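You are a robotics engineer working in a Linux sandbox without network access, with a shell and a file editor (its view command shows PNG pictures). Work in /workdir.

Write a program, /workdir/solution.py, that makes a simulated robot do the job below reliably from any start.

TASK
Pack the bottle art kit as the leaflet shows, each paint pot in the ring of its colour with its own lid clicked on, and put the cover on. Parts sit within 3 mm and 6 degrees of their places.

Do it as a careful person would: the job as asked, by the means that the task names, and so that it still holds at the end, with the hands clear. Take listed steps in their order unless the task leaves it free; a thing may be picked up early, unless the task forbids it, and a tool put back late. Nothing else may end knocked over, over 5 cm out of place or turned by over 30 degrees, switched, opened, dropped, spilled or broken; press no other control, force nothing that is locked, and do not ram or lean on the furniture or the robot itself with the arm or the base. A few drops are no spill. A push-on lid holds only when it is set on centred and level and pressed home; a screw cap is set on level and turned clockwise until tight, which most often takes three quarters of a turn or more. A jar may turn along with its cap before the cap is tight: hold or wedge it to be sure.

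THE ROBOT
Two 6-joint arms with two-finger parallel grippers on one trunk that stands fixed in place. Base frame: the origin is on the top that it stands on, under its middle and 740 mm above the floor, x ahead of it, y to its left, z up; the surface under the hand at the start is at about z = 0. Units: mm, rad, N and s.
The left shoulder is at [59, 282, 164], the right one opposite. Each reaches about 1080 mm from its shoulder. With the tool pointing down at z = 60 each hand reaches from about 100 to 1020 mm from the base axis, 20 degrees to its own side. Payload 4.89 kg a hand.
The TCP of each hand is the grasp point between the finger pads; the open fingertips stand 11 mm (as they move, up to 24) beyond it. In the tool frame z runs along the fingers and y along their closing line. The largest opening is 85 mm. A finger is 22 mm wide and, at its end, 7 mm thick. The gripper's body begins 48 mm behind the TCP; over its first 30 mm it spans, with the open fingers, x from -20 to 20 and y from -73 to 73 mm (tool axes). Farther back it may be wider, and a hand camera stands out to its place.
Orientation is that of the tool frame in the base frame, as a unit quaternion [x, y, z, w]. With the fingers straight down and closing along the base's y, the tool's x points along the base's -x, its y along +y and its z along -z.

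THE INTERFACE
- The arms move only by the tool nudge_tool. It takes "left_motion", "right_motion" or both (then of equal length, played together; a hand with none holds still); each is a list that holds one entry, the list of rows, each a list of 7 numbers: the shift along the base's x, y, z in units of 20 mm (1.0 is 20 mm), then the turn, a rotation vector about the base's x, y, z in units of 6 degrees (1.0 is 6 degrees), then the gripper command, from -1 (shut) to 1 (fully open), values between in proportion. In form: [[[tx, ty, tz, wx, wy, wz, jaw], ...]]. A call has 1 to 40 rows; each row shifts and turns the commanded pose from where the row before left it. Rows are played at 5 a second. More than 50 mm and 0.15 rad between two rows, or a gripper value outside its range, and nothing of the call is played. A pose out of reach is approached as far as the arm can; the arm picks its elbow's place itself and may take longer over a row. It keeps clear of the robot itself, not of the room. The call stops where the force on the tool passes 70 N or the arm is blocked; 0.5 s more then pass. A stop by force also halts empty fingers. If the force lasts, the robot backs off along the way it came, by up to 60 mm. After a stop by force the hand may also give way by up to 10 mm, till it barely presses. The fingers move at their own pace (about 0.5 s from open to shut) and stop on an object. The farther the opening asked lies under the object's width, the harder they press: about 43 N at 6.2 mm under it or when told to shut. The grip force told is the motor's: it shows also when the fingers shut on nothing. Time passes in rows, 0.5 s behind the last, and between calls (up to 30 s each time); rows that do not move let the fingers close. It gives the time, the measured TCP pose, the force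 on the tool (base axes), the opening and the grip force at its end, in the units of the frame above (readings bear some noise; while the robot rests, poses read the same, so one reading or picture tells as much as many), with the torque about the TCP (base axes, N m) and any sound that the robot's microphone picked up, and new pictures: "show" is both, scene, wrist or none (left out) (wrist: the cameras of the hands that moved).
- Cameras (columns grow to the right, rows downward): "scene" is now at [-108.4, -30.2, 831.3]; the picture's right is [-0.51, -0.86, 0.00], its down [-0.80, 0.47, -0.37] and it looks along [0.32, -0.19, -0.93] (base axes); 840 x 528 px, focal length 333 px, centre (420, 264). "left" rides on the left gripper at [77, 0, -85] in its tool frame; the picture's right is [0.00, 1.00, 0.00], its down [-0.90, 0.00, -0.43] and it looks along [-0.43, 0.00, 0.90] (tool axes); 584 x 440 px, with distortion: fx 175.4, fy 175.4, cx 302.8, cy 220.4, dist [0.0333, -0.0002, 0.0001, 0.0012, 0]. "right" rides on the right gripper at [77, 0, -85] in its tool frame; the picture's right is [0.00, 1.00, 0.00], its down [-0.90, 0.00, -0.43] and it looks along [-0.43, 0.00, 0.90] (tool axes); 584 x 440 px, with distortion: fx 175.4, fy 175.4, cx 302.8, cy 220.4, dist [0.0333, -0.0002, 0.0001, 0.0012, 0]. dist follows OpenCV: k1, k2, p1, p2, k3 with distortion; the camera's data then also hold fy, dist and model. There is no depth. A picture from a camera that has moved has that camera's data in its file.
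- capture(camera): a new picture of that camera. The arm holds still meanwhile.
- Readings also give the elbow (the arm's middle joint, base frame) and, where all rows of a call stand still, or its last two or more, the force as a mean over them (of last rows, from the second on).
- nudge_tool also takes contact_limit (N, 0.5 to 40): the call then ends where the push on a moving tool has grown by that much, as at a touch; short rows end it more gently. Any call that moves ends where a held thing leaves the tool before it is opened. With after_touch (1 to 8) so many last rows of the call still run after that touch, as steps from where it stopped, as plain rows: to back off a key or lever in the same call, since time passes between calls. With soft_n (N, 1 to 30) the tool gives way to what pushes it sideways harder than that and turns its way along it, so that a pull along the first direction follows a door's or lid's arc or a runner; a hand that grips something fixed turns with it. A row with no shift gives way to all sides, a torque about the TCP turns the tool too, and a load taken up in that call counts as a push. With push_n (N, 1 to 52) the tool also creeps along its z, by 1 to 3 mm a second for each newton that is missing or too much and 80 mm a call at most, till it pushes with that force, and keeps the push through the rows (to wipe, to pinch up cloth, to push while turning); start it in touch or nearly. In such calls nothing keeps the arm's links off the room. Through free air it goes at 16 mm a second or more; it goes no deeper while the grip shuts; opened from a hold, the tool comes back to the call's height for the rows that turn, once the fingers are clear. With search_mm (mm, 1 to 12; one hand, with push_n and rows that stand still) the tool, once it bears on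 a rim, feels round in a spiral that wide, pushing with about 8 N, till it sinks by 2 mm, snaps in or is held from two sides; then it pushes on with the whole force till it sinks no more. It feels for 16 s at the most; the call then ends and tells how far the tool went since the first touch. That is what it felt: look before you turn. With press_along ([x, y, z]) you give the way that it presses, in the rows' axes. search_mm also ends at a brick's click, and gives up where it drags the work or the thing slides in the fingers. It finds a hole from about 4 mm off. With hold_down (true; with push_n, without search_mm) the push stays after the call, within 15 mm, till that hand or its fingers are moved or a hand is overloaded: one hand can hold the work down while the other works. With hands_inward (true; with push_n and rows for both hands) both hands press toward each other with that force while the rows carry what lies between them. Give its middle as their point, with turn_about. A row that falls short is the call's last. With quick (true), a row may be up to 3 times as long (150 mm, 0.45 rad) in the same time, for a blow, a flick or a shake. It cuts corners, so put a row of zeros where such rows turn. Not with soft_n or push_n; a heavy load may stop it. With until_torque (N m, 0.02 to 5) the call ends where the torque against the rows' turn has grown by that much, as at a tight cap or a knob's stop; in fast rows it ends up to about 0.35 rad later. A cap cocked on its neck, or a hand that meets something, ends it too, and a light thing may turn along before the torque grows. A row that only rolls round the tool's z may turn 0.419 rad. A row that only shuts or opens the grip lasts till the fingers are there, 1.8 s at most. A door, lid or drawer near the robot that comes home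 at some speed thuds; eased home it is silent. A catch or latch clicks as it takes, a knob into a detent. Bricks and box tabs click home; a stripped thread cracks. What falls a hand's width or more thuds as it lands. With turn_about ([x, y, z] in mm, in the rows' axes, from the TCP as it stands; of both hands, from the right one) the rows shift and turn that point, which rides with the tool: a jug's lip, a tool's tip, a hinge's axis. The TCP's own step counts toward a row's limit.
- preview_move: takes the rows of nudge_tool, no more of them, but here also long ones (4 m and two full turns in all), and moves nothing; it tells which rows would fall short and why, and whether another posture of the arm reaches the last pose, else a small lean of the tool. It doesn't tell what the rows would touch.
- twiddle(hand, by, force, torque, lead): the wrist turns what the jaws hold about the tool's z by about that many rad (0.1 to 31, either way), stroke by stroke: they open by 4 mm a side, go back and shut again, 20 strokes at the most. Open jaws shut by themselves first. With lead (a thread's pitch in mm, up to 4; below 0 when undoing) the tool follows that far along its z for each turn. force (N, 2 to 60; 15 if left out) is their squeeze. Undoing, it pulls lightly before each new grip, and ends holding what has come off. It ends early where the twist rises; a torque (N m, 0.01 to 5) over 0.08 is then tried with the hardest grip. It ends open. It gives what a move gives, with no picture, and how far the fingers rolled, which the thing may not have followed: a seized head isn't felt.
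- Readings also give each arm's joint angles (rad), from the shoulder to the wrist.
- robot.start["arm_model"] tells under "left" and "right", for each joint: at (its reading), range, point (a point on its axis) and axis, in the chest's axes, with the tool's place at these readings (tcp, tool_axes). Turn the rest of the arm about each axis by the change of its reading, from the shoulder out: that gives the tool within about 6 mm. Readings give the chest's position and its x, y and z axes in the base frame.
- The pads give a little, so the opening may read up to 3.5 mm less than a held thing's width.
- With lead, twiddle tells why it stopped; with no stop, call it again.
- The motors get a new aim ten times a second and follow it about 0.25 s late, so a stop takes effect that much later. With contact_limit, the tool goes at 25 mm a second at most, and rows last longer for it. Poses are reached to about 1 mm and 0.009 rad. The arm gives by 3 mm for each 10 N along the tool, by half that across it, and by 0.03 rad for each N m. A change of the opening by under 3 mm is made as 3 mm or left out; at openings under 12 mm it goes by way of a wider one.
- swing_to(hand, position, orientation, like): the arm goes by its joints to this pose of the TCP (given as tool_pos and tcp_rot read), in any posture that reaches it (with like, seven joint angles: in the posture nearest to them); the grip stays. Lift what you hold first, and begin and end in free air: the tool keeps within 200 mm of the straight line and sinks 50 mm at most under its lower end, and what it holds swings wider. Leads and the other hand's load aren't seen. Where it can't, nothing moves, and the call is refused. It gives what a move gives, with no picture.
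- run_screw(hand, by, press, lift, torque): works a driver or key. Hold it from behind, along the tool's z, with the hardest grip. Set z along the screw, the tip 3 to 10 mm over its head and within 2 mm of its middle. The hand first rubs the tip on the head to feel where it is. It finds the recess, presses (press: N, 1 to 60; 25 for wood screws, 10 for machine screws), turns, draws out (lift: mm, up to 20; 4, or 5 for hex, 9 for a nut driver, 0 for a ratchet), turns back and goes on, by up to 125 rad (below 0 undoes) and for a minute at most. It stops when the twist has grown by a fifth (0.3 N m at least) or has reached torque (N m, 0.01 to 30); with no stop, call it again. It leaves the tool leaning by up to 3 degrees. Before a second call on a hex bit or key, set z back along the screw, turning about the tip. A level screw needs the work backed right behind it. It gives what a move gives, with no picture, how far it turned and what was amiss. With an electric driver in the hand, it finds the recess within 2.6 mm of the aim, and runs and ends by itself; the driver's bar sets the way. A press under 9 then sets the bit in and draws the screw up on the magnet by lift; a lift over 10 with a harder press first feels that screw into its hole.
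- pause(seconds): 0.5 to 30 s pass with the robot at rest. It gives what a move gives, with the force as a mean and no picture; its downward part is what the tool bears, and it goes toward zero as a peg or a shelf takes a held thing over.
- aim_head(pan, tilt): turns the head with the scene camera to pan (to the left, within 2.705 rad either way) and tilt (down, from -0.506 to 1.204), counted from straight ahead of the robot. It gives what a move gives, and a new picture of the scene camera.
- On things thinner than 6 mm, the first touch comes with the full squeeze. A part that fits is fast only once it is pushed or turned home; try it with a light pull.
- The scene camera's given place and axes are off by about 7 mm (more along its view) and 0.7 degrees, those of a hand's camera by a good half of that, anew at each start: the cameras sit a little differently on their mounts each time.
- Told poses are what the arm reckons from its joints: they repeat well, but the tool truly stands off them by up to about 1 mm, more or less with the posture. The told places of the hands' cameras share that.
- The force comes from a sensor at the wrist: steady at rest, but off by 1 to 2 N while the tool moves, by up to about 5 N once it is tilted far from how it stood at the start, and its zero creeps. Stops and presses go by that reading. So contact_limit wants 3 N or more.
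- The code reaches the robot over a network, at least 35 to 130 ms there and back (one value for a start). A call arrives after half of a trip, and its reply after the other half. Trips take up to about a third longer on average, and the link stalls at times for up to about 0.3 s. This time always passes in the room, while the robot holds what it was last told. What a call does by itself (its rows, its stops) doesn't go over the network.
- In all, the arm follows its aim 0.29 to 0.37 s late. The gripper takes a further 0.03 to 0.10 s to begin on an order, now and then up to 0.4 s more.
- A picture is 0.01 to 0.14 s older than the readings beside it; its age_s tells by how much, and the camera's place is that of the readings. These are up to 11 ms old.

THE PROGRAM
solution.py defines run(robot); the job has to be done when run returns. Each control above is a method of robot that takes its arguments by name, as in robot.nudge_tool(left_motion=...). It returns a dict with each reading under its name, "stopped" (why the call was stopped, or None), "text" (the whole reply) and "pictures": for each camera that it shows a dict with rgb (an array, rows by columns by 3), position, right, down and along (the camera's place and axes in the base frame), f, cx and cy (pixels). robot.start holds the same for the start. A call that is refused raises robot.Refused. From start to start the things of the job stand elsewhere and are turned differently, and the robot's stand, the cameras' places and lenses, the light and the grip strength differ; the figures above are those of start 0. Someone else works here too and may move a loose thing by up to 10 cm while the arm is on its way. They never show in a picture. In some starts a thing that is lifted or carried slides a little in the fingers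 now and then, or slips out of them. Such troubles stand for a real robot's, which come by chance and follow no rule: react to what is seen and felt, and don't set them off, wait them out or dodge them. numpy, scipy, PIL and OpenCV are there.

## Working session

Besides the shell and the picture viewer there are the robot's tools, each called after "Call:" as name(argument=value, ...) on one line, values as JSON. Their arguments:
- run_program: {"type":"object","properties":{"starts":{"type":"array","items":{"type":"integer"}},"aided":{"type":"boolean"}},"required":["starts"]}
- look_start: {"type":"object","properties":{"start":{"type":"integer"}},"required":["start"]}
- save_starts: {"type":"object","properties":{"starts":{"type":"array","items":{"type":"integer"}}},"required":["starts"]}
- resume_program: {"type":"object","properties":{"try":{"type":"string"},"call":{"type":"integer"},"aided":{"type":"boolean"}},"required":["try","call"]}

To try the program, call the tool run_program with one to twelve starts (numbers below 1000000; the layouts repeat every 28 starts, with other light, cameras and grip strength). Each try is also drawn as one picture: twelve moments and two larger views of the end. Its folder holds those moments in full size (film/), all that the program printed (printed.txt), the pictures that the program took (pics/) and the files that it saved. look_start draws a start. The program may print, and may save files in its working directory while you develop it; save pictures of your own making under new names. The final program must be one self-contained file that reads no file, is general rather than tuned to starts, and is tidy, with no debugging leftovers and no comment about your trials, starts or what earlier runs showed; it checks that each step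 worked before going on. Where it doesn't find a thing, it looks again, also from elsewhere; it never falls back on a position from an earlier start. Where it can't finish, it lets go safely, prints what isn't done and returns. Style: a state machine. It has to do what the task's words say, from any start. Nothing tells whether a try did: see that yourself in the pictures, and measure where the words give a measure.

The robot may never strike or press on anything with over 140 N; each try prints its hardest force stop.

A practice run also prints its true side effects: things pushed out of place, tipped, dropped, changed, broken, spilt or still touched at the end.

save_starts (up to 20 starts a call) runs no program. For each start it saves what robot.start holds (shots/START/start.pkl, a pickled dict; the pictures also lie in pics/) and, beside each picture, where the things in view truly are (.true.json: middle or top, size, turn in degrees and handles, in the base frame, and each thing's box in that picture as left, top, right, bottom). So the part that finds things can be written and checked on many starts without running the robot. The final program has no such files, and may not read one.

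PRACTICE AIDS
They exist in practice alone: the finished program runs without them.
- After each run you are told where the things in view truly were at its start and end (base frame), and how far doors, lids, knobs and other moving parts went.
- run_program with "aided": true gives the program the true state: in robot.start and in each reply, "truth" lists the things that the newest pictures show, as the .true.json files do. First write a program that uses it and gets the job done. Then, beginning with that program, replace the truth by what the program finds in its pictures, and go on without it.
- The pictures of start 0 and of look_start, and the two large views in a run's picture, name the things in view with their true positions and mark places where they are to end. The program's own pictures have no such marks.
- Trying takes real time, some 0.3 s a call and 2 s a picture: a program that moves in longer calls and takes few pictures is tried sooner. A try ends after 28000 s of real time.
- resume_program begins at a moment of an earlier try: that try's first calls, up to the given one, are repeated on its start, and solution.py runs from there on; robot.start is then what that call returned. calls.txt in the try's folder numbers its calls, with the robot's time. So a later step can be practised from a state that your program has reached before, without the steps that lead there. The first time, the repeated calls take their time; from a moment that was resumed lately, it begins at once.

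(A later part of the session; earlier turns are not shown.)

```bash
cd /workdir && cat src/p1_geom.py src/p2_kit.py
```

```text
"""Packs the bottle art kit: the pots and their lids, the dauber, the bottle, the brushes and the cover.

The right arm does the work, guided by its hand camera. The things are found by their colours and measured
by fitting their outlines to the edges in the pictures. The state machine is the class Job at the end.
"""
import itertools
from collections import Counter

import cv2
import numpy as np
from scipy.ndimage import gaussian_filter1d
from scipy.optimize import least_squares
from scipy.spatial.transform import Rotation

# ---------------------------------------------------------------------------
# Poses: 4 x 4 matrices, lengths in mm
# ---------------------------------------------------------------------------
X, Y, Z = np.eye(3)
DEG = np.pi / 180


def unit(v):
    return v / np.maximum(np.linalg.norm(v, axis=-1, keepdims=True), 1e-9)


def shift(*v):
    pose = np.eye(4)
    pose[:3, 3] = np.ravel(v)
    return pose


def turn(rotvec):
    pose = np.eye(4)
    pose[:3, :3] = cv2.Rodrigues(np.array(rotvec, float))[0]
    return pose


def tipped(yaw, tilt=0.0):
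    """Tilted about y and then turned about the vertical, both in degrees."""
    return turn(yaw * DEG * Z) @ turn(tilt * DEG * Y)


def rotvec_of(pose):
    return Rotation.from_matrix(pose[..., :3, :3]).as_rotvec()


def angle_of(pose):
    return np.linalg.norm(rotvec_of(pose), axis=-1)


def inverse(pose):
    return np.linalg.inv(pose)


def carry(pose, points):
    """Points given in the frame `pose` (or in several), in the outer frame."""
    points = np.asarray(points, float)
    if pose.ndim == 2:
        return points @ pose[:3, :3].T + pose[:3, 3]
    return points @ pose[:, :3, :3].transpose(0, 2, 1) + pose[:, None, :3, 3]


def swing(a, b):
    """The smallest turn that takes direction a to direction b."""
    axis = np.cross(a, b)
    if np.linalg.norm(axis) < 1e-9:
        axis = np.cross(a, X if abs(a[0]) < 0.9 else Y) * 1e-6
    return turn(unit(axis) * angle_between(a, b))


def angle_between(a, b):
    return np.arctan2(np.linalg.norm(np.cross(a, b)), np.dot(a, b))


def tilt_of(pose):
    return angle_between(pose[:3, 2], Z)


def yaw_of(pose):
    return np.arctan2(pose[1, 0], pose[0, 0])


def gap(a, b):
    return np.linalg.norm(a[:3, 3] - b[:3, 3])


def circle(radius, z=0.0, count=40, centre=(0, 0)):
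    angle = np.arange(count) * 2 * np.pi / count
    return np.column_stack([centre[0] + radius * np.cos(angle),
                            centre[1] + radius * np.sin(angle), np.full(count, z)])


DOWN = turn(np.pi * Y)      # tool pointing down, its camera toward the robot


class Solid:
    """A box, or with round=True a cylinder along its z: what has to be kept clear of."""

    def __init__(self, pose, half, round=False):
        self.pose, self.half, self.round = pose, np.array(half, float), round

    def at(self, pose):
        return Solid(pose @ self.pose, self.half, self.round)

    def distance(self, points):
        q = np.abs((points - self.pose[:3, 3]) @ self.pose[:3, :3])
        if self.round:
            q = np.stack([np.hypot(q[..., 0], q[..., 1]), q[..., 2]], -1) - self.half[1:]
        else:
            q = q - self.half
        return np.linalg.norm(np.maximum(q, 0), axis=-1) + np.minimum(q.max(-1), 0)

    def corners(self):
        if self.round:
            local = np.vstack([circle(self.half[0], z, 16) for z in (-self.half[2], self.half[2])])
        else:
            local = np.array(list(itertools.product((-1, 1), repeat=3))) * self.half
        return carry(self.pose, local)

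    def skin(self, spacing=25.0):
        """Points spread over the surface."""
        steps = [np.linspace(-h, h, int(2 * h / spacing) + 2) for h in self.half]
        if self.round:
            local = np.vstack([circle(self.half[0], z, 12) for z in steps[2]])
        else:
            local = np.array(list(itertools.product(*steps)))
            local = local[np.isclose(np.abs(local), self.half).sum(1) >= 2]
        return carry(self.pose, local)


def box(low, high):
    low, high = np.array(low, float), np.array(high, float)
    return Solid(shift((low + high) / 2), (high - low) / 2)


def rod(a, b, radius):
    a, b = np.array(a, float), np.array(b, float)
    return Solid(shift((a + b) / 2) @ swing(Z, b - a), (radius, radius, np.linalg.norm(b - a) / 2), True)


# ---------------------------------------------------------------------------
# The robot: kinematics and shape of the right arm (the left is its mirror image)
# ---------------------------------------------------------------------------
SHOULDER = np.array([60.0, -420.0, 164.0])
UPPER_ARM, FOREARM, WRIST_LINK, HAND_LENGTH, WRIST_OFFSET = 425.0, 392.0, 100.0, 242.0, 134.0
CHAIN = [(shift(SHOULDER), Z), (np.eye(4), Y), (shift(0, 0, UPPER_ARM), Y),         # way to each joint, and its axis
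         (shift(0, 7, FOREARM) @ turn(90 * DEG * Y), -Y), (shift(0, WRIST_OFFSET - 7, WRIST_LINK), -Z),
         (shift(0, HAND_LENGTH, 0) @ turn(90 * DEG * Y) @ turn(-90 * DEG * X), Z)]
JOINT_LOW = np.array([-2.9, -1.6, 0.25, -1.1, 0.3, -2.98])
JOINT_HIGH = np.array([2.9, 1.9, 2.8, 4.7, 2.84, 2.98])
PARKED = np.array([90, 0, 20, 20, 90, 0]) * DEG
MIRROR = np.diag([1.0, -1.0, 1.0, 1.0])
CAMERA_AT = np.array([77.0, 0.0, -85.0])
FULL_OPENING = 85.0


def link_frames(q):
    """Forward kinematics: for rows of joint angles, the base's frame and that behind each joint. The last is the tool's."""
    frames = [np.tile(np.eye(4), (len(q), 1, 1))]
    for (way, axis), angles in zip(CHAIN, q.T):
        joint = frames[0].copy()
        joint[:, :3, :3] = Rotation.from_rotvec(np.outer(angles, axis)).as_matrix()
        frames.append(frames[-1] @ way @ joint)
    return frames


def joints_for(tools):
    """Inverse kinematics in the elbow-up posture; NaN where a pose is out of reach."""
    x, axis = tools[:, :3, 0], tools[:, :3, 2]
    last = tools[:, :3, 3] - HAND_LENGTH * axis - SHOULDER
    with np.errstate(invalid='ignore'):
        q1 = np.arctan2(last[:, 1], last[:, 0]) - np.arcsin(WRIST_OFFSET / np.hypot(last[:, 0], last[:, 1]))
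        ahead = np.outer(np.cos(q1), X) + np.outer(np.sin(q1), Y)
        q5 = np.arccos((axis * np.cross(Z, ahead)).sum(1))
        pitch = np.arctan2(-(axis * ahead).sum(1), -axis[:, 2])
        link = np.cos(pitch)[:, None] * ahead - np.outer(np.sin(pitch), Z)
        first = last - WRIST_LINK * link
        out, up = (first * ahead).sum(1), first[:, 2]
        q3 = np.arccos((out ** 2 + up ** 2 - UPPER_ARM ** 2 - FOREARM ** 2) / (2 * UPPER_ARM * FOREARM))
    q2 = np.arctan2(out, up) - np.arctan2(FOREARM * np.sin(q3), UPPER_ARM + FOREARM * np.cos(q3))
    q6 = np.arctan2((np.cross(x, link) * axis).sum(1), -(link * x).sum(1))
    return np.column_stack([q1, q2, q3, q2 + q3 - pitch, q5, q6])


# The robot as the arm's controller keeps it apart from itself: capsules (frame, start, end, radius).
STAND = [(0, (0, 0, 0), (0, 0, 26), 52), (0, (0, 0, 0), (0, 0, 81), 32), (0, (-2, 0, 103), (-75, 0, 409), 18),
         (0, (-86, 0, 419), (-100, 0, 900), 18), (0, (64, 412, 42), (43, 427, 175), 87),
         (0, (53, 446, 160), (-82, 414, 187), 75), (0, (-84, 428, 164), (-81, 426, 589), 54)]
BASE = [(0, (73, -415, 35), (50, -421, 190), 86)]
UPPER = [(1, (0, 56, 13), (0, 134, -2), 69), (2, (0, 135, -6), (0, 152, 384), 82)]
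ELBOW = [(3, (0, 18, -6), (0, 124, 7), 64)]
LOWER = [(3, (0, -14, 12), (0, 18, 414), 49)]
WRIST = [(4, (0, -17, 11), (0, 116, -9), 49), (4, (0, 143, -37), (0, 145, 104), 21), (5, (0, -31, 0), (0, 90, 0), 37)]
HAND = [(6, (0, 0, -129), (-9, 0, -101), 47), (6, (0, -60, -47), (0, 60, -47), 19),
        (6, (0, -46, 0), (0, 46, 0), 12), (6, (49, 0, -110), (80, 0, -98), 17)]
KEPT_APART = [(UPPER[1:] + ELBOW + LOWER + WRIST + HAND, STAND), (WRIST + HAND, BASE + UPPER), (LOWER, BASE), (HAND, LOWER)]


def capsules_at(frames, capsules):
    """Starts, spans and radii of the capsules."""
    ends = np.stack([carry(frames[frame], (start, end)) for frame, start, end, _ in capsules], 1)
    return ends[:, :, 0], ends[:, :, 1] - ends[:, :, 0], np.array([capsule[3] for capsule in capsules], float)


def room_between(first, second):
    """The least distance between two sets of capsules, for each pose."""
    u, v, w = first[1][:, :, None], second[1][:, None], first[0][:, :, None] - second[0][:, None]
    uu, uv, vv, uw, vw = ((a * b).sum(-1) for a, b in ((u, u), (u, v), (v, v), (u, w), (v, w)))
    s = np.clip((uv * vw - vv * uw) / np.maximum(uu * vv - uv ** 2, 1e-6), 0, 1)
    t = np.clip((uv * s + vw) / vv, 0, 1)
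    s = np.clip((uv * t - uw) / np.maximum(uu, 1e-6), 0, 1)
    return (np.linalg.norm(w + s[..., None] * u - t[..., None] * v, axis=-1) - first[2][:, None] - second[2]).min((1, 2))


def bare_links(frames, capsules):
    """The links with their true thickness."""
    starts, spans, radii = capsules_at(frames, capsules)
    return starts, spans, np.clip(radii, 44, 62)


def fingertip(opening):
    """How far the fingertips stand beyond the TCP."""
    return float(np.interp(opening, [0, 15, 30, 46, 60, 85], [23.8, 24.2, 23.3, 21.4, 18.9, 11.0]))


def hand_balls(opening):
    """The gripper and its camera as balls (x, y, z, radius) in the tool frame."""
    tip, half = fingertip(opening), opening / 2
    finger = [(x, half + y, tip - back, 0) for x in (-11, -4, 4, 11)
              for y, back in ((0, 0), (7.5, 0), (0, 9), (7.5, 9), (0, 19), (8.5, 19), (14, 30), (23, 41))]
    finger += [(x, half + 25, tip - back, 8) for x in (-7, 7) for back in (51, 68)]
    finger += [(0, 56, -80, 15), (10, 28, -58, 12), (-10, 28, -58, 12)]
    body = [(0, 0, -68, 22), (0, 0, -100, 39), (0, 0, -125, 40), (-34, 0, -119, 23), (85, 0, -97, 23), (55, 0, -118, 18)]
    return np.array(finger + [(x, -y, z, r) for x, y, z, r in finger] + body, float)


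TABLE = box((-1500, -1500, -100), (1500, 1500, 0))
ROBOT_BODY = [rod((0, 0, 0), (0, 0, 42), 50), rod((0, 0, 0), (0, 0, 100), 30), box((-130, -28, 78), (73, 28, 102)),
              rod((-15, 0, 100), (-83, 0, 390), 27), rod((-83, 0, 390), (-100, 0, 900), 30),
              rod((60, -420, 0), (60, -420, 225), 68), rod((60, 420, 0), (60, 420, 235), 76),
              rod((60, 420, 164), (-140, 420, 164), 62)]


class Space:
    """Tells how much room the arm, the hand and its load have.

    fixed: the room's fixtures; loose: what the hand has to pass; refused: poses that the arm would not take.
    """

    def __init__(self, fixed, loose, refused):
        self.fixed, self.loose, self.refused = fixed, loose, refused

    def arm_room(self, tools, opening, load=None):
        """Spare room toward the robot itself and the fixtures; negative where a pose won't do."""
        q = joints_for(tools)
        room = np.full(len(q), -1e3)
        valid = ((q > JOINT_LOW) & (q < JOINT_HIGH)).all(1)
        if valid.any():
            frames, tools = link_frames(q[valid]), tools[valid]
            rooms = [room_between(capsules_at(frames, a), capsules_at(frames, b)) - 4 for a, b in KEPT_APART]
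            starts, spans, radii = bare_links(frames, ELBOW + LOWER + WRIST)
            arm = starts[:, None] + np.linspace(0, 1, 6)[:, None, None] * spans[:, None]
            hand, hand_radii = self.hand_points(tools, opening)
            rooms += [(solid.distance(arm) - radii).min((1, 2)) - 12 for solid in self.fixed + [TABLE.at(shift(0, 0, 15))]]
            rooms += [(solid.distance(hand) - hand_radii).min(1) - 5 for solid in self.fixed + ROBOT_BODY]
            rooms += [np.linalg.norm(tools[:, :3, 3] - pose[:3, 3], axis=1) + 150 * angle_of(tools @ inverse(pose)) - 25
                      for pose in self.refused]
            if load is not None:
                held = carry(tools, load)
                rooms += [solid.distance(held).min(1) - 4 for solid in self.fixed + ROBOT_BODY]
                rooms += [room_between((held, 0 * held, np.zeros(len(load))), bare_links(frames, UPPER + LOWER)) - 6]
            room[valid] = np.min(rooms, 0)
        return room

    def hand_room(self, tools, opening, load=None):
        """Distance from the hand and its load to the nearest loose thing or surface."""
        points, radii = self.hand_points(tools, opening)
        if load is not None:
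            points, radii = np.concatenate([points, carry(tools, load)], 1), np.append(radii, np.zeros(len(load)))
        middle = (points.max((0, 1)) + points.min((0, 1))) / 2
        reach = np.linalg.norm(points - middle, axis=-1).max() + 60
        rooms = [(solid.distance(points) - radii).min(1) for solid in self.loose if solid.distance(middle) < reach]
        return np.min(rooms + [np.full(len(tools), 60.0)], 0)

    @staticmethod
    def hand_points(tools, opening):
        balls = hand_balls(opening)
        return carry(tools, balls[:, :3]), balls[:, 3]


def blend(a, b, extra_turns=0, step=15.0, turn_step=0.06):
    """Poses from a to b: straight, turning about the vertical, with the lean carried along in the hand's frame."""
    def split(tool):
        x, y, z, w = Rotation.from_matrix((tool @ DOWN.T)[:3, :3]).as_quat()
        yaw = 2 * np.arctan2(z, w)
        return yaw, rotvec_of(turn(-yaw * Z) @ tool @ DOWN.T)
    (yaw_a, lean_a), (yaw_b, lean_b) = split(a), split(b)
    roll = (yaw_b - yaw_a + np.pi) % (2 * np.pi) - np.pi + 2 * np.pi * extra_turns
    count = int(max(gap(a, b) / step, np.hypot(roll, np.linalg.norm(lean_b - lean_a)) / turn_step)) + 1
    share = np.linspace(0, 1, count + 1)[:, None]
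    tools = np.tile(np.eye(4), (count + 1, 1, 1))
    turned = Rotation.from_rotvec((yaw_a + share * roll) * Z) * Rotation.from_rotvec(lean_a + share * (lean_b - lean_a))
    tools[:, :3, :3] = turned.as_matrix() @ DOWN[:3, :3]
    tools[:, :3, 3] = a[:3, 3] + share * (b[:3, 3] - a[:3, 3])
    return tools


# ---------------------------------------------------------------------------
# The kit. Round parts have their axis along their z, the others lie along their x.
# ---------------------------------------------------------------------------
BOARD_TOP = 9.0
RACK_HEIGHT = 10.0          # of a brush in its rack above the board
FOAM_TOP = 21.0             # above the case's foot; the case's frame lies in the foam's top
WELL_DEPTH, POCKET_DEPTH, BRUSH_REST = 12.0, 7.0, 10.7
WELLS = {'green': (-1, 51), 'yellow': (-48, 51), 'blue': (-95, 51),
         'black': (-1, 5), 'white': (-48, 5), 'red': (-95, 5)}
DAUBER_HOLE, POCKET, POCKET_HALF = (42, 28), (90, 21), (24.35, 47.25)
BRUSH_LINES = {'purple': -60, 'orange': -34}
LID_SEAT = 22.8             # of a lid's rim above the foot of its pot


class Kind:
    """Shape of a part and how to take hold of it.

    spins: turns about z that leave the part's place the same; entry: how far above its place it
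    meets that place's rim; drop: how far it may slide into its place by itself.
    """

    def __init__(self, name, solids, width=0.0, spins=24, entry=WELL_DEPTH, drop=0.0):
        self.name, self.solids, self.width, self.entry, self.drop = name, solids, width, entry, drop
        self.round = spins > 2
        self.spins = [turn(k * 2 * np.pi / spins * Z) for k in range(spins)]
        self.skin = np.vstack([solid.skin() for solid in solids])
        self.middle = (self.skin.max(0) + self.skin.min(0)) / 2
        self.grasps = []            # those that serve to put the part in its place
        self.makeshifts = []        # those that only serve to get it out of a tight spot

    def grasps_at(self, pinch, beyond, leans, cost=0.0, edge=0.0, width=None, frames=None):
        """Grasps as (tool pose in the part's frame, width, cost), closing along the y of the frames or else of the spins.

        pinch: the point between the pads; beyond: how far the fingertips reach past it; leans: angles between
        the fingers and the frame's z, the best first; edge: how far the point lies beside the pads' middle.
        """
        width = width or self.width
        frames = [frame @ turn(half * np.pi * Z) for half in (0, 1) for frame in frames or self.spins[:(len(self.spins) + 1) // 2]]
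        return [(shift(pinch) @ frame @ turn(sign * lean * DEG * Y) @ DOWN @ shift(sign * edge, 0, beyond - less - fingertip(width)),
                 width, cost + min(abs(lean - leans[0]), 45) / 6 + 1.6 * less)
                for lean, sign, less, frame in itertools.product(leans, (1, -1), (0, 2.5), frames) if sign > 0 or lean % 180]


def drum(radius, low, high):
    return rod((0, 0, low), (0, 0, high), radius)


def foam():
    """The case's foam, as the blocks around and under the bottle's pocket."""
    (left, near), (right, far) = np.subtract(POCKET, POCKET_HALF), np.add(POCKET, POCKET_HALF)
    return [box((x0, y0, -WELL_DEPTH), (x1, y1, top)) for x0, y0, x1, y1, top in (
        (-120, -75, left, 75, 0), (right, -75, 120, 75, 0), (0, -75, 120, near, 0), (0, far, 120, 75, 0), (0, -75, 120, 75, -POCKET_DEPTH))]


POT = Kind('pot', [drum(14, 0, 22), drum(12, 22, 30)], 28, drop=6)
LID = Kind('lid', [drum(15.5, 0, 11)], 31, entry=7.2, drop=1)
DAUBER = Kind('dauber', [drum(13, 0, 18), drum(7, 18, 40)], 14, drop=2)
BRUSH = Kind('brush', [drum(5, -79.5, 79.5)], 10, entry=7, drop=3.5)
BOTTLE = Kind('bottle', [box((-46, -23, 0), (23, 23, 19)), rod((23, 0, 9.5), (46, 0, 9.5), 9)], 45, 1, POCKET_DEPTH, 4.5)
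COVER = Kind('cover', [box((-124.5, -79.5, 0), (124.5, 79.5, 54)), box((-30, -8, 54), (30, 8, 72))], 16, 2, drop=1)
CASE_BODY = [box((-126, -81, -FOAM_TOP), (126, 81, -WELL_DEPTH))] + foam()
CRADLES = [box((x - 4, -74, 0), (x + 4, -20, 13)) for x in (-40, 40)]
CASE = Kind('case', CASE_BODY + CRADLES, spins=1)

ANY_LEAN, UPSIDE_DOWN = (0, 15, 30, 45, 60, 75, 90, 120), (180, 165, 150, 135, 120)
POT.grasps = POT.grasps_at((0, 0, 16), 4.5, ANY_LEAN) + POT.grasps_at((0, 0, 10), 4.5, UPSIDE_DOWN, 4)
LID.grasps = (LID.grasps_at((0, 0, 6), 3.8, (0, 12, 24, 36, 48, 60, 90)) + LID.grasps_at((0, 0, 3), 4.5, UPSIDE_DOWN[:3], 4)
              + LID.grasps_at((0, 0, 2), 3, UPSIDE_DOWN[3:], 6, edge=-5))
DAUBER.grasps = DAUBER.grasps_at((0, 0, 30), 7, ANY_LEAN)
BRUSH.grasps = [grasp for along in (-5, -20, 10) for grasp in BRUSH.grasps_at((0, 0, along), 6, (90, 75, 105, 60, 120), along != -5)]
BOTTLE.grasps = BOTTLE.grasps_at((-4, 0, 9.5), 4, (0, 15))
COVER.grasps = COVER.grasps_at((0, 0, 64), 6, (0, 12))

ON_EDGE, ALL_ROUND = [turn(90 * DEG * X), turn(-90 * DEG * X)], range(0, 91, 15)
POT.makeshifts = (POT.grasps_at((0, 0, 27), 4, ANY_LEAN, width=25) + POT.grasps_at((0, 0, 4), 4, UPSIDE_DOWN)
                  + POT.grasps_at((0, 0, 15), -3, ALL_ROUND, width=30, frames=ON_EDGE))
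LID.makeshifts = LID.grasps_at((0, 0, 5.2), -5, ALL_ROUND, width=10.4, frames=ON_EDGE)
DAUBER.makeshifts = DAUBER.grasps_at((0, 0, 35), 3, ANY_LEAN) + DAUBER.grasps_at((0, 0, 9), 3, ANY_LEAN + UPSIDE_DOWN, 3, width=24)
BRUSH.makeshifts = [grasp for along in (-55, -38, 28) for grasp in BRUSH.grasps_at((0, 0, along), 5, (90, 70, 110))]
BOTTLE.makeshifts = [grasp for along in (-4, -20, -38, 10) for grasp in BOTTLE.grasps_at((along, 0, 9.5), 3, (0, 15, 30, 45))
                     + BOTTLE.grasps_at((along, 0, 9.5), -8, (0, 20), width=18, frames=ON_EDGE)]
BOTTLE.makeshifts += BOTTLE.grasps_at((37, 0, 9.5), 5, (0, 20), 3, width=15, frames=[turn(roll * DEG * X) for roll in range(-90, 91, 30)])


class Part:
    """A thing of the kit, where it was last seen, and its place in the case."""

    def __init__(self, kind, colour, place=None):
        self.kind, self.colour, self.place = kind, colour, place
        self.pose = None
        self.packed = False
        self.home = False           # heard to click, or felt to be all the way down
        self.missed_at = []         # where it was taken to be and was not

    def __str__(self):
        return f'{self.colour} {self.kind.name}'

    def solids(self):
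        return [] if self.pose is None else [solid.at(self.pose) for solid in self.kind.solids]

    def middle(self):
        return carry(self.pose, self.kind.middle)


def leaflet_order():
    """The parts in the order in which the leaflet packs them."""
    parts = []
    for row in (('green', 'yellow', 'blue'), ('black', 'white', 'red')):
        parts += [Part(POT, colour, shift(*WELLS[colour], -WELL_DEPTH)) for colour in row]
        parts += [Part(LID, colour, shift(*WELLS[colour], LID_SEAT - WELL_DEPTH)) for colour in row]
    parts.append(Part(DAUBER, 'sponge', shift(*DAUBER_HOLE, -WELL_DEPTH)))
    parts.append(Part(BOTTLE, 'white', shift(*POCKET, -POCKET_DEPTH) @ turn(90 * DEG * Z)))
    parts += [Part(BRUSH, colour, shift(5, y, BRUSH_REST) @ turn(90 * DEG * Y)) for colour, y in BRUSH_LINES.items()]
    parts.append(Part(COVER, 'clear', shift(0, 0, -WELL_DEPTH)))
    return parts


# The work place, in the frame of the board: its origin lies under the middle of the board's far edge.
BOARD = box((-340, -430, -20), (0, 430, BOARD_TOP))
WORK_AREA = box((-640, -540, -10), (130, 540, 150))
LEAFLET_WIDTH, LEAFLET_LEAN = 434.0, turn(33 * DEG * Y)
LEAFLET = box((0, -LEAFLET_WIDTH / 2 - 14, 0), (40, LEAFLET_WIDTH / 2 + 14, 310)).at(shift(2, 0, 0) @ LEAFLET_LEAN)
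CLOTHS = [box((-340, 480, 0), (0, 700, 45)), box((-340, -700, 0), (0, -480, 45))]
WALLS = [box((228, -1500, 0), (400, 1500, 1500)), box((128, -1500, 430), (400, 1500, 900)),         # with the shelf
         box((-1000, 715, 0), (400, 900, 1500))]


class World:
    """What is known of the things on the table."""

    def __init__(self):
        self.board = None
        self.fixtures = [solid.at(shift(482, 0, 0)) for solid in WALLS[:2]]
        self.case = Part(CASE, 'kit')
        self.parts = leaflet_order()
        self.racks = []
        self.refused = []
        self.surveyed = False
        self.offers = []  #DBG

    def part(self, kind, colour):
        return next(part for part in self.parts if part.kind is kind and part.colour == colour)

    def things(self):
        return [thing for thing in [self.case] + self.parts if thing.pose is not None]

    def set_board(self, board, leaflet_shift):
        self.board = board
        self.fixtures = [solid.at(board) for solid in WALLS + [LEAFLET.at(shift(leaflet_shift * Y))]]

    def set_case(self, pose):
        """What is packed goes along with the case."""
        for part in self.parts:
            if part.packed:
                part.pose = pose @ inverse(self.case.pose) @ part.pose
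        self.case.pose = pose

    def ground(self, points, with_case=True):
        """Height of the table, the board, the case's foam or its pocket under each point."""
        on_board = (np.abs(carry(inverse(self.board @ BOARD.pose), points)[:, :2]) < BOARD.half[:2]).all(1)
        height = np.where(on_board, BOARD_TOP, 0.0)
        if with_case and self.case.pose is not None:
            local = carry(inverse(self.case.pose), points)
            level = points[:, 2] - local[:, 2] - POCKET_DEPTH * (np.abs(local[:, :2] - POCKET) < POCKET_HALF).all(1)
            height = np.where((np.abs(local[:, :2]) < (120, 75)).all(1), level, height)
        return height

    def note_racks(self):
        """A brush that lies above the board lies in a rack."""
        for brush in self.things():
            if brush.kind is BRUSH and brush.pose[2, 3] > BOARD_TOP + RACK_HEIGHT:
                frame = shift(*brush.pose[:2, 3], BOARD_TOP) @ swing(X, unit(brush.pose[:3, 2] * (1, 1, 0)))
                self.racks += [box((x - 5, -12, 0), (x + 5, 12, 20)).at(frame) for x in (-45, 35)]

    def space(self, *without):
        if not self.surveyed:
            return Space(self.fixtures, [TABLE.at(shift(0, 0, 85))], self.refused)
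        loose = [TABLE] + [solid.at(self.board) for solid in [BOARD] + CLOTHS] + self.racks
        loose += [solid for thing in self.things() if thing not in without for solid in thing.solids()]
        return Space(self.fixtures, loose, self.refused)

    def offset(self, part):
        """How far the part is from its place: sideways and upward in mm, and in degrees."""
        place = self.case.pose @ part.place
        away = (part.middle() - carry(place, part.kind.middle)) @ self.case.pose[:3, :3]
        if part.kind.round:
            angle = angle_between(part.pose[:3, 2], place[:3, 2])
        else:
            angle = min(angle_of(inverse(place @ spin) @ part.pose) for spin in part.kind.spins)
        return np.hypot(*away[:2]), away[2], angle / DEG
```

```bash
cd /workdir && cat src/p3_plan.py
```

```text
# ---------------------------------------------------------------------------
# Planning of grasps, placements and routes
# ---------------------------------------------------------------------------
LOOK_HEIGHT = 55.0          # of the hand above a grasp, for the last look
ABOVE_PLACE = 40.0          # of a part above its place, before it is let down


def raised(tool, height, along=Z):
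    return shift(height * along) @ tool


def shortfall(room, wanted):
    return np.maximum(1 - room / wanted, 0)


def rate_columns(space, tools, alongs, heights, opening, load=None):
    """Cost of going straight in to each of the poses; infinite where something is in the way."""
    stack = np.repeat(tools[:, None], len(heights), 1)
    stack[..., :3, 3] += np.array(heights)[:, None] * np.broadcast_to(alongs, (len(tools), 3))[:, None]
    cost = np.full(len(tools), np.inf)
    fits = np.flatnonzero(space.hand_room(stack[:, 0], opening) > 1)
    if len(fits):
        stack = stack[fits].reshape(-1, 4, 4)
        arm = space.arm_room(stack, opening, load).reshape(len(fits), -1).min(1)
        hand = space.hand_room(stack, opening).reshape(len(fits), -1)[:, 1:].min(1)
        cost[fits] = np.where((hand > 1) & (arm > 0), 5 * shortfall(hand, 6) + 3 * shortfall(arm, 25), np.inf)
    return cost


def hand_lean(tools):
    return np.arccos(np.clip(-tools[:, 2, 2], -1, 1)) / DEG


def plan_places(world, part, held, goal, surface, most_drop, near=None):
    """Ways to bring the part, held as `held`, to `goal` in the frame `surface`, best first.

    Each is (cost, tool pose with the part in its place, height above that at which to let go).
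    """
    kind, up = part.kind, surface[:3, 2]
    tools = np.array([surface @ goal @ spin @ inverse(held) for spin in kind.spins])
    opening = kind.width + 5
    lowest = carry(inverse(surface) @ tools, hand_balls(opening)[:, :3])[..., 2].min(1)
    drops = np.maximum(1.6 - lowest, 0)
    usable = drops <= most_drop
    if not usable.any():
        return []
    tools, drops = tools[usable], drops[usable]
    releases = np.array([raised(tool, drop, up) for tool, drop in zip(tools, drops)])
    cost = rate_columns(world.space(part), releases, up, (0, 4.5, 18, ABOVE_PLACE + 15), opening, carry(held, kind.skin))
    cost += drops / 3 + hand_lean(tools) / 15
    rings = carry(world.case.pose, (*np.mean(list(WELLS.values()), 0), 0))
    cost += np.linalg.norm(carry(tools, CAMERA_AT[None])[:, 0, :2] - rings[:2], axis=1) / 100
    if near is not None:
        cost += angle_of(tools @ inverse(near)) / DEG / 4
    return [(cost[i], tools[i], drops[i]) for i in np.argsort(cost) if np.isfinite(cost[i])]


class Pick:
    def __init__(self, cost, grasp, width, tool, along, opening):
        self.cost, self.grasp, self.width, self.tool, self.along, self.opening = cost, grasp, width, tool, along, opening


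def plan_picks(world, part, tool_now, choice=None):
    """Of the part's grasps or of the given choice, those that can be reached, best first."""
    space, picks = world.space(part), []
    grasps, widths, costs = map(np.array, zip(*(choice or part.kind.grasps)))
    tools = part.pose @ grasps
    joints, slant = joints_for(tools), np.abs(tools[:, 2, 1])
    usable = (hand_lean(tools) < 70) & (slant < (0.8 if choice else 0.6)) & np.isfinite(joints).all(1)
    costs = costs + 0.25 * np.abs(joints[:, 5] - joints_for(tool_now[None])[0, 5]) + 5 * slant
    for spare, penalty in ((18, 0), (10, 1.5), (6, 3)):
        if len([pick for pick in picks if pick.cost < penalty + 2]) > 3:
            break
        for width, from_above in itertools.product(np.unique(widths[usable]), (False, True)):
            chosen = np.flatnonzero(usable & (widths == width))
            alongs = np.tile(Z, (len(chosen), 1)) if from_above else -tools[chosen, :3, 2]
            rated = rate_columns(space, tools[chosen], alongs, (0, 4.5, 18, 35, LOOK_HEIGHT), width + spare)
            picks += [Pick(costs[i] + cost + penalty + 0.5 * from_above, grasps[i], width, tools[i], along, width + spare)
                      for i, along, cost in zip(chosen, alongs, rated) if np.isfinite(cost)]
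    return sorted(picks, key=lambda pick: pick.cost)


class Transfer:
    """A part's way to its place in the case or, if a spot is given, to that pose on the board."""

    def __init__(self, world, part, spot=None, most_drop=1.0):
        self.world, self.part, self.spot = world, part, spot
        self.most_drop = part.kind.drop if spot is None else most_drop
        self.entry = part.kind.entry if spot is None else 0.0
        self.pick = None

    def surface(self):
        return self.world.case.pose if self.spot is None else shift(0, 0, BOARD_TOP)

    def goal(self):
        return self.world.case.pose @ self.part.place if self.spot is None else self.spot

    def places(self, held, near=None):
        surface = self.surface()
        return plan_places(self.world, self.part, held, inverse(surface) @ self.goal(), surface, self.most_drop, near)

    def plan(self, picks):
        """Chooses the pick that serves best for both ends; tells whether there is one."""
        best, costs = np.inf, {}
        for pick in picks:
            if pick.cost >= best:
                break
            held = inverse(pick.grasp)
            key = tuple(np.round(held[:3, 2 * self.part.kind.round:], 1).ravel() + 0.0)
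            if key not in costs:
                costs[key] = min([cost for cost, _, _ in self.places(held)], default=np.inf)
            if pick.cost + costs[key] < best:
                best, self.pick = pick.cost + costs[key], pick
        return self.pick is not None


def standing(kind, turned):
    """The attitude of a part, turned that way, that rests on the board with its middle above the origin."""
    attitude = turned @ shift(-kind.middle)
    return raised(attitude, BOARD_TOP - carry(attitude, kind.skin)[:, 2].min())


def free_spots(world, part, attitude, near, room=30.0, apart=25.0):
    """Poses on the board at which the part has room around it, the nearest to `near` first."""
    spots = carry(world.board, [(x, y, 0) for x in range(-312, -22, 10) for y in range(-405, 406, 10)])
    others = [thing for thing in world.things() if thing is not part]
    skin = carry(attitude, part.kind.skin)
    solids = [solid for thing in others for solid in thing.solids()] + world.racks + world.fixtures + ROBOT_BODY
    cores = np.array([thing.middle() for thing in others] + [rack.pose[:3, 3] for rack in world.racks])
    rooms = [solid.distance(spots[:, None] + skin).min(1) for solid in solids]
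    rooms += [solid.at(attitude).distance(cores - spots[:, None]).min(1) for solid in part.kind.solids]
    rooms = np.min(rooms, 0)
    cost = np.linalg.norm(spots[:, :2] - near[:2], axis=1) / 100 + 5 * shortfall(rooms, room)
    chosen = []
    for i in np.argsort(cost):
        if rooms[i] > 4 and all(np.linalg.norm(spots[i] - other) >= apart for other in chosen):
            chosen.append(spots[i])
            yield shift(spots[i]) @ attitude


def handy_spots(world, part, tilts):
    """Where to set a part down so as to take it anew; a round one at those of the tilts at which it can rest."""
    kind, near = part.kind, np.array([300.0, part.pose[1, 3] / 2, 0])
    if kind is COVER:
        attitudes, near = [standing(kind, tipped(yaw_of(part.pose) / DEG + 30 * k)) for k in (0, 1, -1, 3)], np.array([420.0, -400, 0])
    elif kind is BOTTLE:
        attitudes = [standing(kind, tipped(90 * k)) for k in range(4)]
    else:
        possible = {BRUSH: (90,), DAUBER: (0, 90), LID: (0, 90, 180) if tilt_of(part.pose) > 60 * DEG else (0,)}.get(kind, tilts)
        attitudes = [standing(kind, tipped(90 * k, tilt)) for tilt in tilts if tilt in possible for k in range(4 if tilt == 90 else 1)]
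    for attitude in attitudes:
        yield from itertools.islice(free_spots(world, part, attitude, near, 45, 50), 5)


def supposing(part, pose, question):
    """The answer to the question if the part were at the pose."""
    true_pose, part.pose = part.pose, pose
    try:
        return question()
    finally:
        part.pose = true_pose


def plan_transfer(world, part, tool, stages=2):
    """The next transfer that brings the part on toward its place, by way of the board if it must."""
    picks = plan_picks(world, part, tool)
    direct = Transfer(world, part)
    if direct.plan(picks):
        return direct
    for spot in handy_spots(world, part, (0, 90)[:stages]) if picks else ():
        staged = Transfer(world, part, spot, 6.0 if part.kind is LID and tilt_of(part.pose) > 1 > tilt_of(spot) else 1.0)
        if staged.plan(picks) and supposing(part, spot, lambda: plan_transfer(world, part, tool, min(stages - 1, int(tilt_of(spot) > 1)))):
            return staged
    return None


def plan_rescue(world, part, tool):
    """A transfer that takes a part out of a tight spot by any grasp at all, and sets it down on the board, if need be askew."""
    picks = plan_picks(world, part, tool, part.kind.grasps + part.kind.makeshifts)[:40]
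    as_it_lies = [standing(part.kind, tipped(yaw) @ turn(rotvec_of(part.pose))) for yaw in (0, 60, -60)]
    askew = (spot for attitude in as_it_lies for spot in itertools.islice(free_spots(world, part, attitude, 380 * X, 45, 50), 5))
    for spot in itertools.chain(handy_spots(world, part, (0, 90)), askew) if picks else ():
        rescue = Transfer(world, part, spot, 6.0)
        if rescue.plan([pick for pick in picks if pick.cost < picks[0].cost + 4]):
            return rescue
    return None


def plan_clearing(world, part, tool):
    """A transfer that takes a loose neighbour out of the part's way."""
    def distance(other):
        return min(solid.distance(carry(part.pose, part.kind.skin)).min() for solid in other.solids())

    def opens_up():
        return plan_transfer(world, part, tool, 1)

    loose = [other for other in world.parts if other is not part and other.pose is not None and not other.packed]
    for other in sorted(loose, key=distance)[:3]:
        picks = plan_picks(world, other, tool)
        if picks and supposing(other, None, opens_up):
            lying = other.kind.round and tilt_of(other.pose) > 1
            attitude = standing(other.kind, tipped(np.arctan2(*other.pose[1::-1, 2 * lying]) / DEG, 90 * lying))
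            away = other.middle() + 25 * unit(other.middle() - part.middle())
            for spot in itertools.islice(free_spots(world, other, attitude, away, 8 if other.kind is COVER else 30, 15), 25):
                clearing = Transfer(world, other, spot)
                if supposing(other, spot, lambda: plan_picks(world, part, tool) and opens_up()) and clearing.plan(picks):
                    return clearing
    return None


def finger_poses(world, point, leans, edge=0.0):
    """Poses of the hand with its shut fingertips at a point of the case, and their leans. Leaning, they are shifted by `edge`."""
    level = shift(point) @ turn(rotvec_of(world.case.pose))
    ways = list(itertools.product(POT.spins, leans))
    return (np.array([level @ spin @ turn(lean * DEG * Y) @ DOWN @ shift(edge * np.sign(lean), 0, -fingertip(0)) for spin, lean in ways]),
            np.array([abs(lean) for _, lean in ways]))


def plan_presses(world, part, tool_now):
    """Poses in which the shut fingers bear on the middle of the part's top, best first."""
    up = world.case.pose[:3, 2]
    top = part.middle() + up * ((carry(part.pose, part.kind.skin) - part.middle()) @ up).max()
    tools, leans = finger_poses(world, top, (0, 12, -12, 24, -24, 36, -36), edge=11)
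    cost = rate_columns(world.space(part), tools, up, (0, 8, 30, LOOK_HEIGHT), 0) + angle_of(tools @ inverse(tool_now)) / DEG / 10 + leans / 4
    return [tools[i] for i in np.argsort(cost) if np.isfinite(cost[i])]


def plan_drags(world, step, tool_now):
    """Poses in which the shut fingers stand in the case's middle well and can go on by `step`, best first."""
    tools, leans = finger_poses(world, carry(world.case.pose, (*WELLS['black'], -7.5)), (0, 8, -8, 16, -16))
    room = np.min([world.space().arm_room(shift(way) @ tools, 0) for way in (0 * Z, step, LOOK_HEIGHT * Z, step + LOOK_HEIGHT * Z)], 0)
    cost = 3 * shortfall(room, 15) + angle_of(tools @ inverse(tool_now)) / DEG / 60 + leans / 4
    return [tools[i] for i in np.argsort(cost) if room[i] > 0]


def plan_slide(world):
    """How to slide the case, if at all, so that the hand has room, better with some to spare, to put everything in and on."""
    def has_room(step):
        bare = World()
        bare.board, bare.fixtures, bare.surveyed, bare.case.pose = world.board, world.fixtures, True, shift(step) @ world.case.pose
        return all(any(Transfer(bare, part).places(inverse(grasp)) for grasp, _, _ in part.kind.grasps[::3 + 21 * (part.kind in (POT, LID))])
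                   for part in bare.parts[::-1] if part.kind is not DAUBER)

    others = [solid for part in world.parts if not part.packed for solid in part.solids()] + world.racks
    outline = carry(world.case.pose, np.vstack([solid.skin(8) for solid in CASE_BODY]))
    steps = [carry(turn(angle * DEG * Z), length * X) for length in (20, 30, 40) for angle in (0, 30, -30, 60, -60, 90, -90)]
    for spare in (8 * X, 0 * X):
        if has_room(-spare):
            return None
        for step in steps:
            if min(solid.distance(outline + step).min() for solid in others) > 6 and has_room(0.8 * step - spare):
                return step
    return None


def plan_route(space, start, goal, opening, load=None, margin=12.0):
    """Legs (end pose, extra turns) from start to goal, as low and direct as the room allows, or None."""
    ends = space.hand_room(np.array([start, goal]), opening, load)
    slack = min(space.arm_room(np.array([start, goal]), opening, load).min(), 0) - 0.5

    def clear(tools, wanted):
        return (space.arm_room(tools, opening, load).min() >= slack
                and space.hand_room(tools, opening, load).min() >= wanted
                and np.abs(np.diff(joints_for(tools), axis=0)).max() < 0.4)

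    def across(a, b):
        for extra in (0, 1, -1):
            tools = blend(a, b, extra)
            if clear(tools, min(margin, space.hand_room(np.array([a, b]), opening, load).min() - 1)):
                return b, extra

    def stations(a, b):
        for (x, y), share in itertools.product(((330, -150), (260, 60), (400, -330), (380, 120), (300, -560)),
                                               (0.5, 0.0, 1.0)):
            for extra in (0, 1, -1):
                tools = blend(a, b, extra)
                station = tools[int(share * (len(tools) - 1))].copy()
                station[:3, 3] = x, y, max(a[2, 3], b[2, 3])
                yield station

    for detour, rise in itertools.product((False, True), (0, 15, 35, 60, 100)):
        level = max(start[2, 3], goal[2, 3]) + rise
        a, b = raised(start, level - start[2, 3]), raised(goal, level - goal[2, 3])
        if rise == 0 and ends.min() >= 40:
            a, b = start, goal
        up, down = blend(start, a), blend(b, goal)
        if space.hand_room(np.array([a, b]), opening, load).min() < margin and gap(a, b) > 30:
            continue
        if not (clear(up, min(ends[0], margin) - 3) and clear(down, min(ends[1], margin) - 3)):
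            continue
        for station in stations(a, b) if detour else [None]:
            legs = [across(a, b)] if station is None else [across(a, station)]
            if station is not None and legs[0] is not None:
                legs.append(across(station, b))
            if all(leg is not None for leg in legs):
                return [(a, 0)] + legs + [(goal, 0)]
    return None
```

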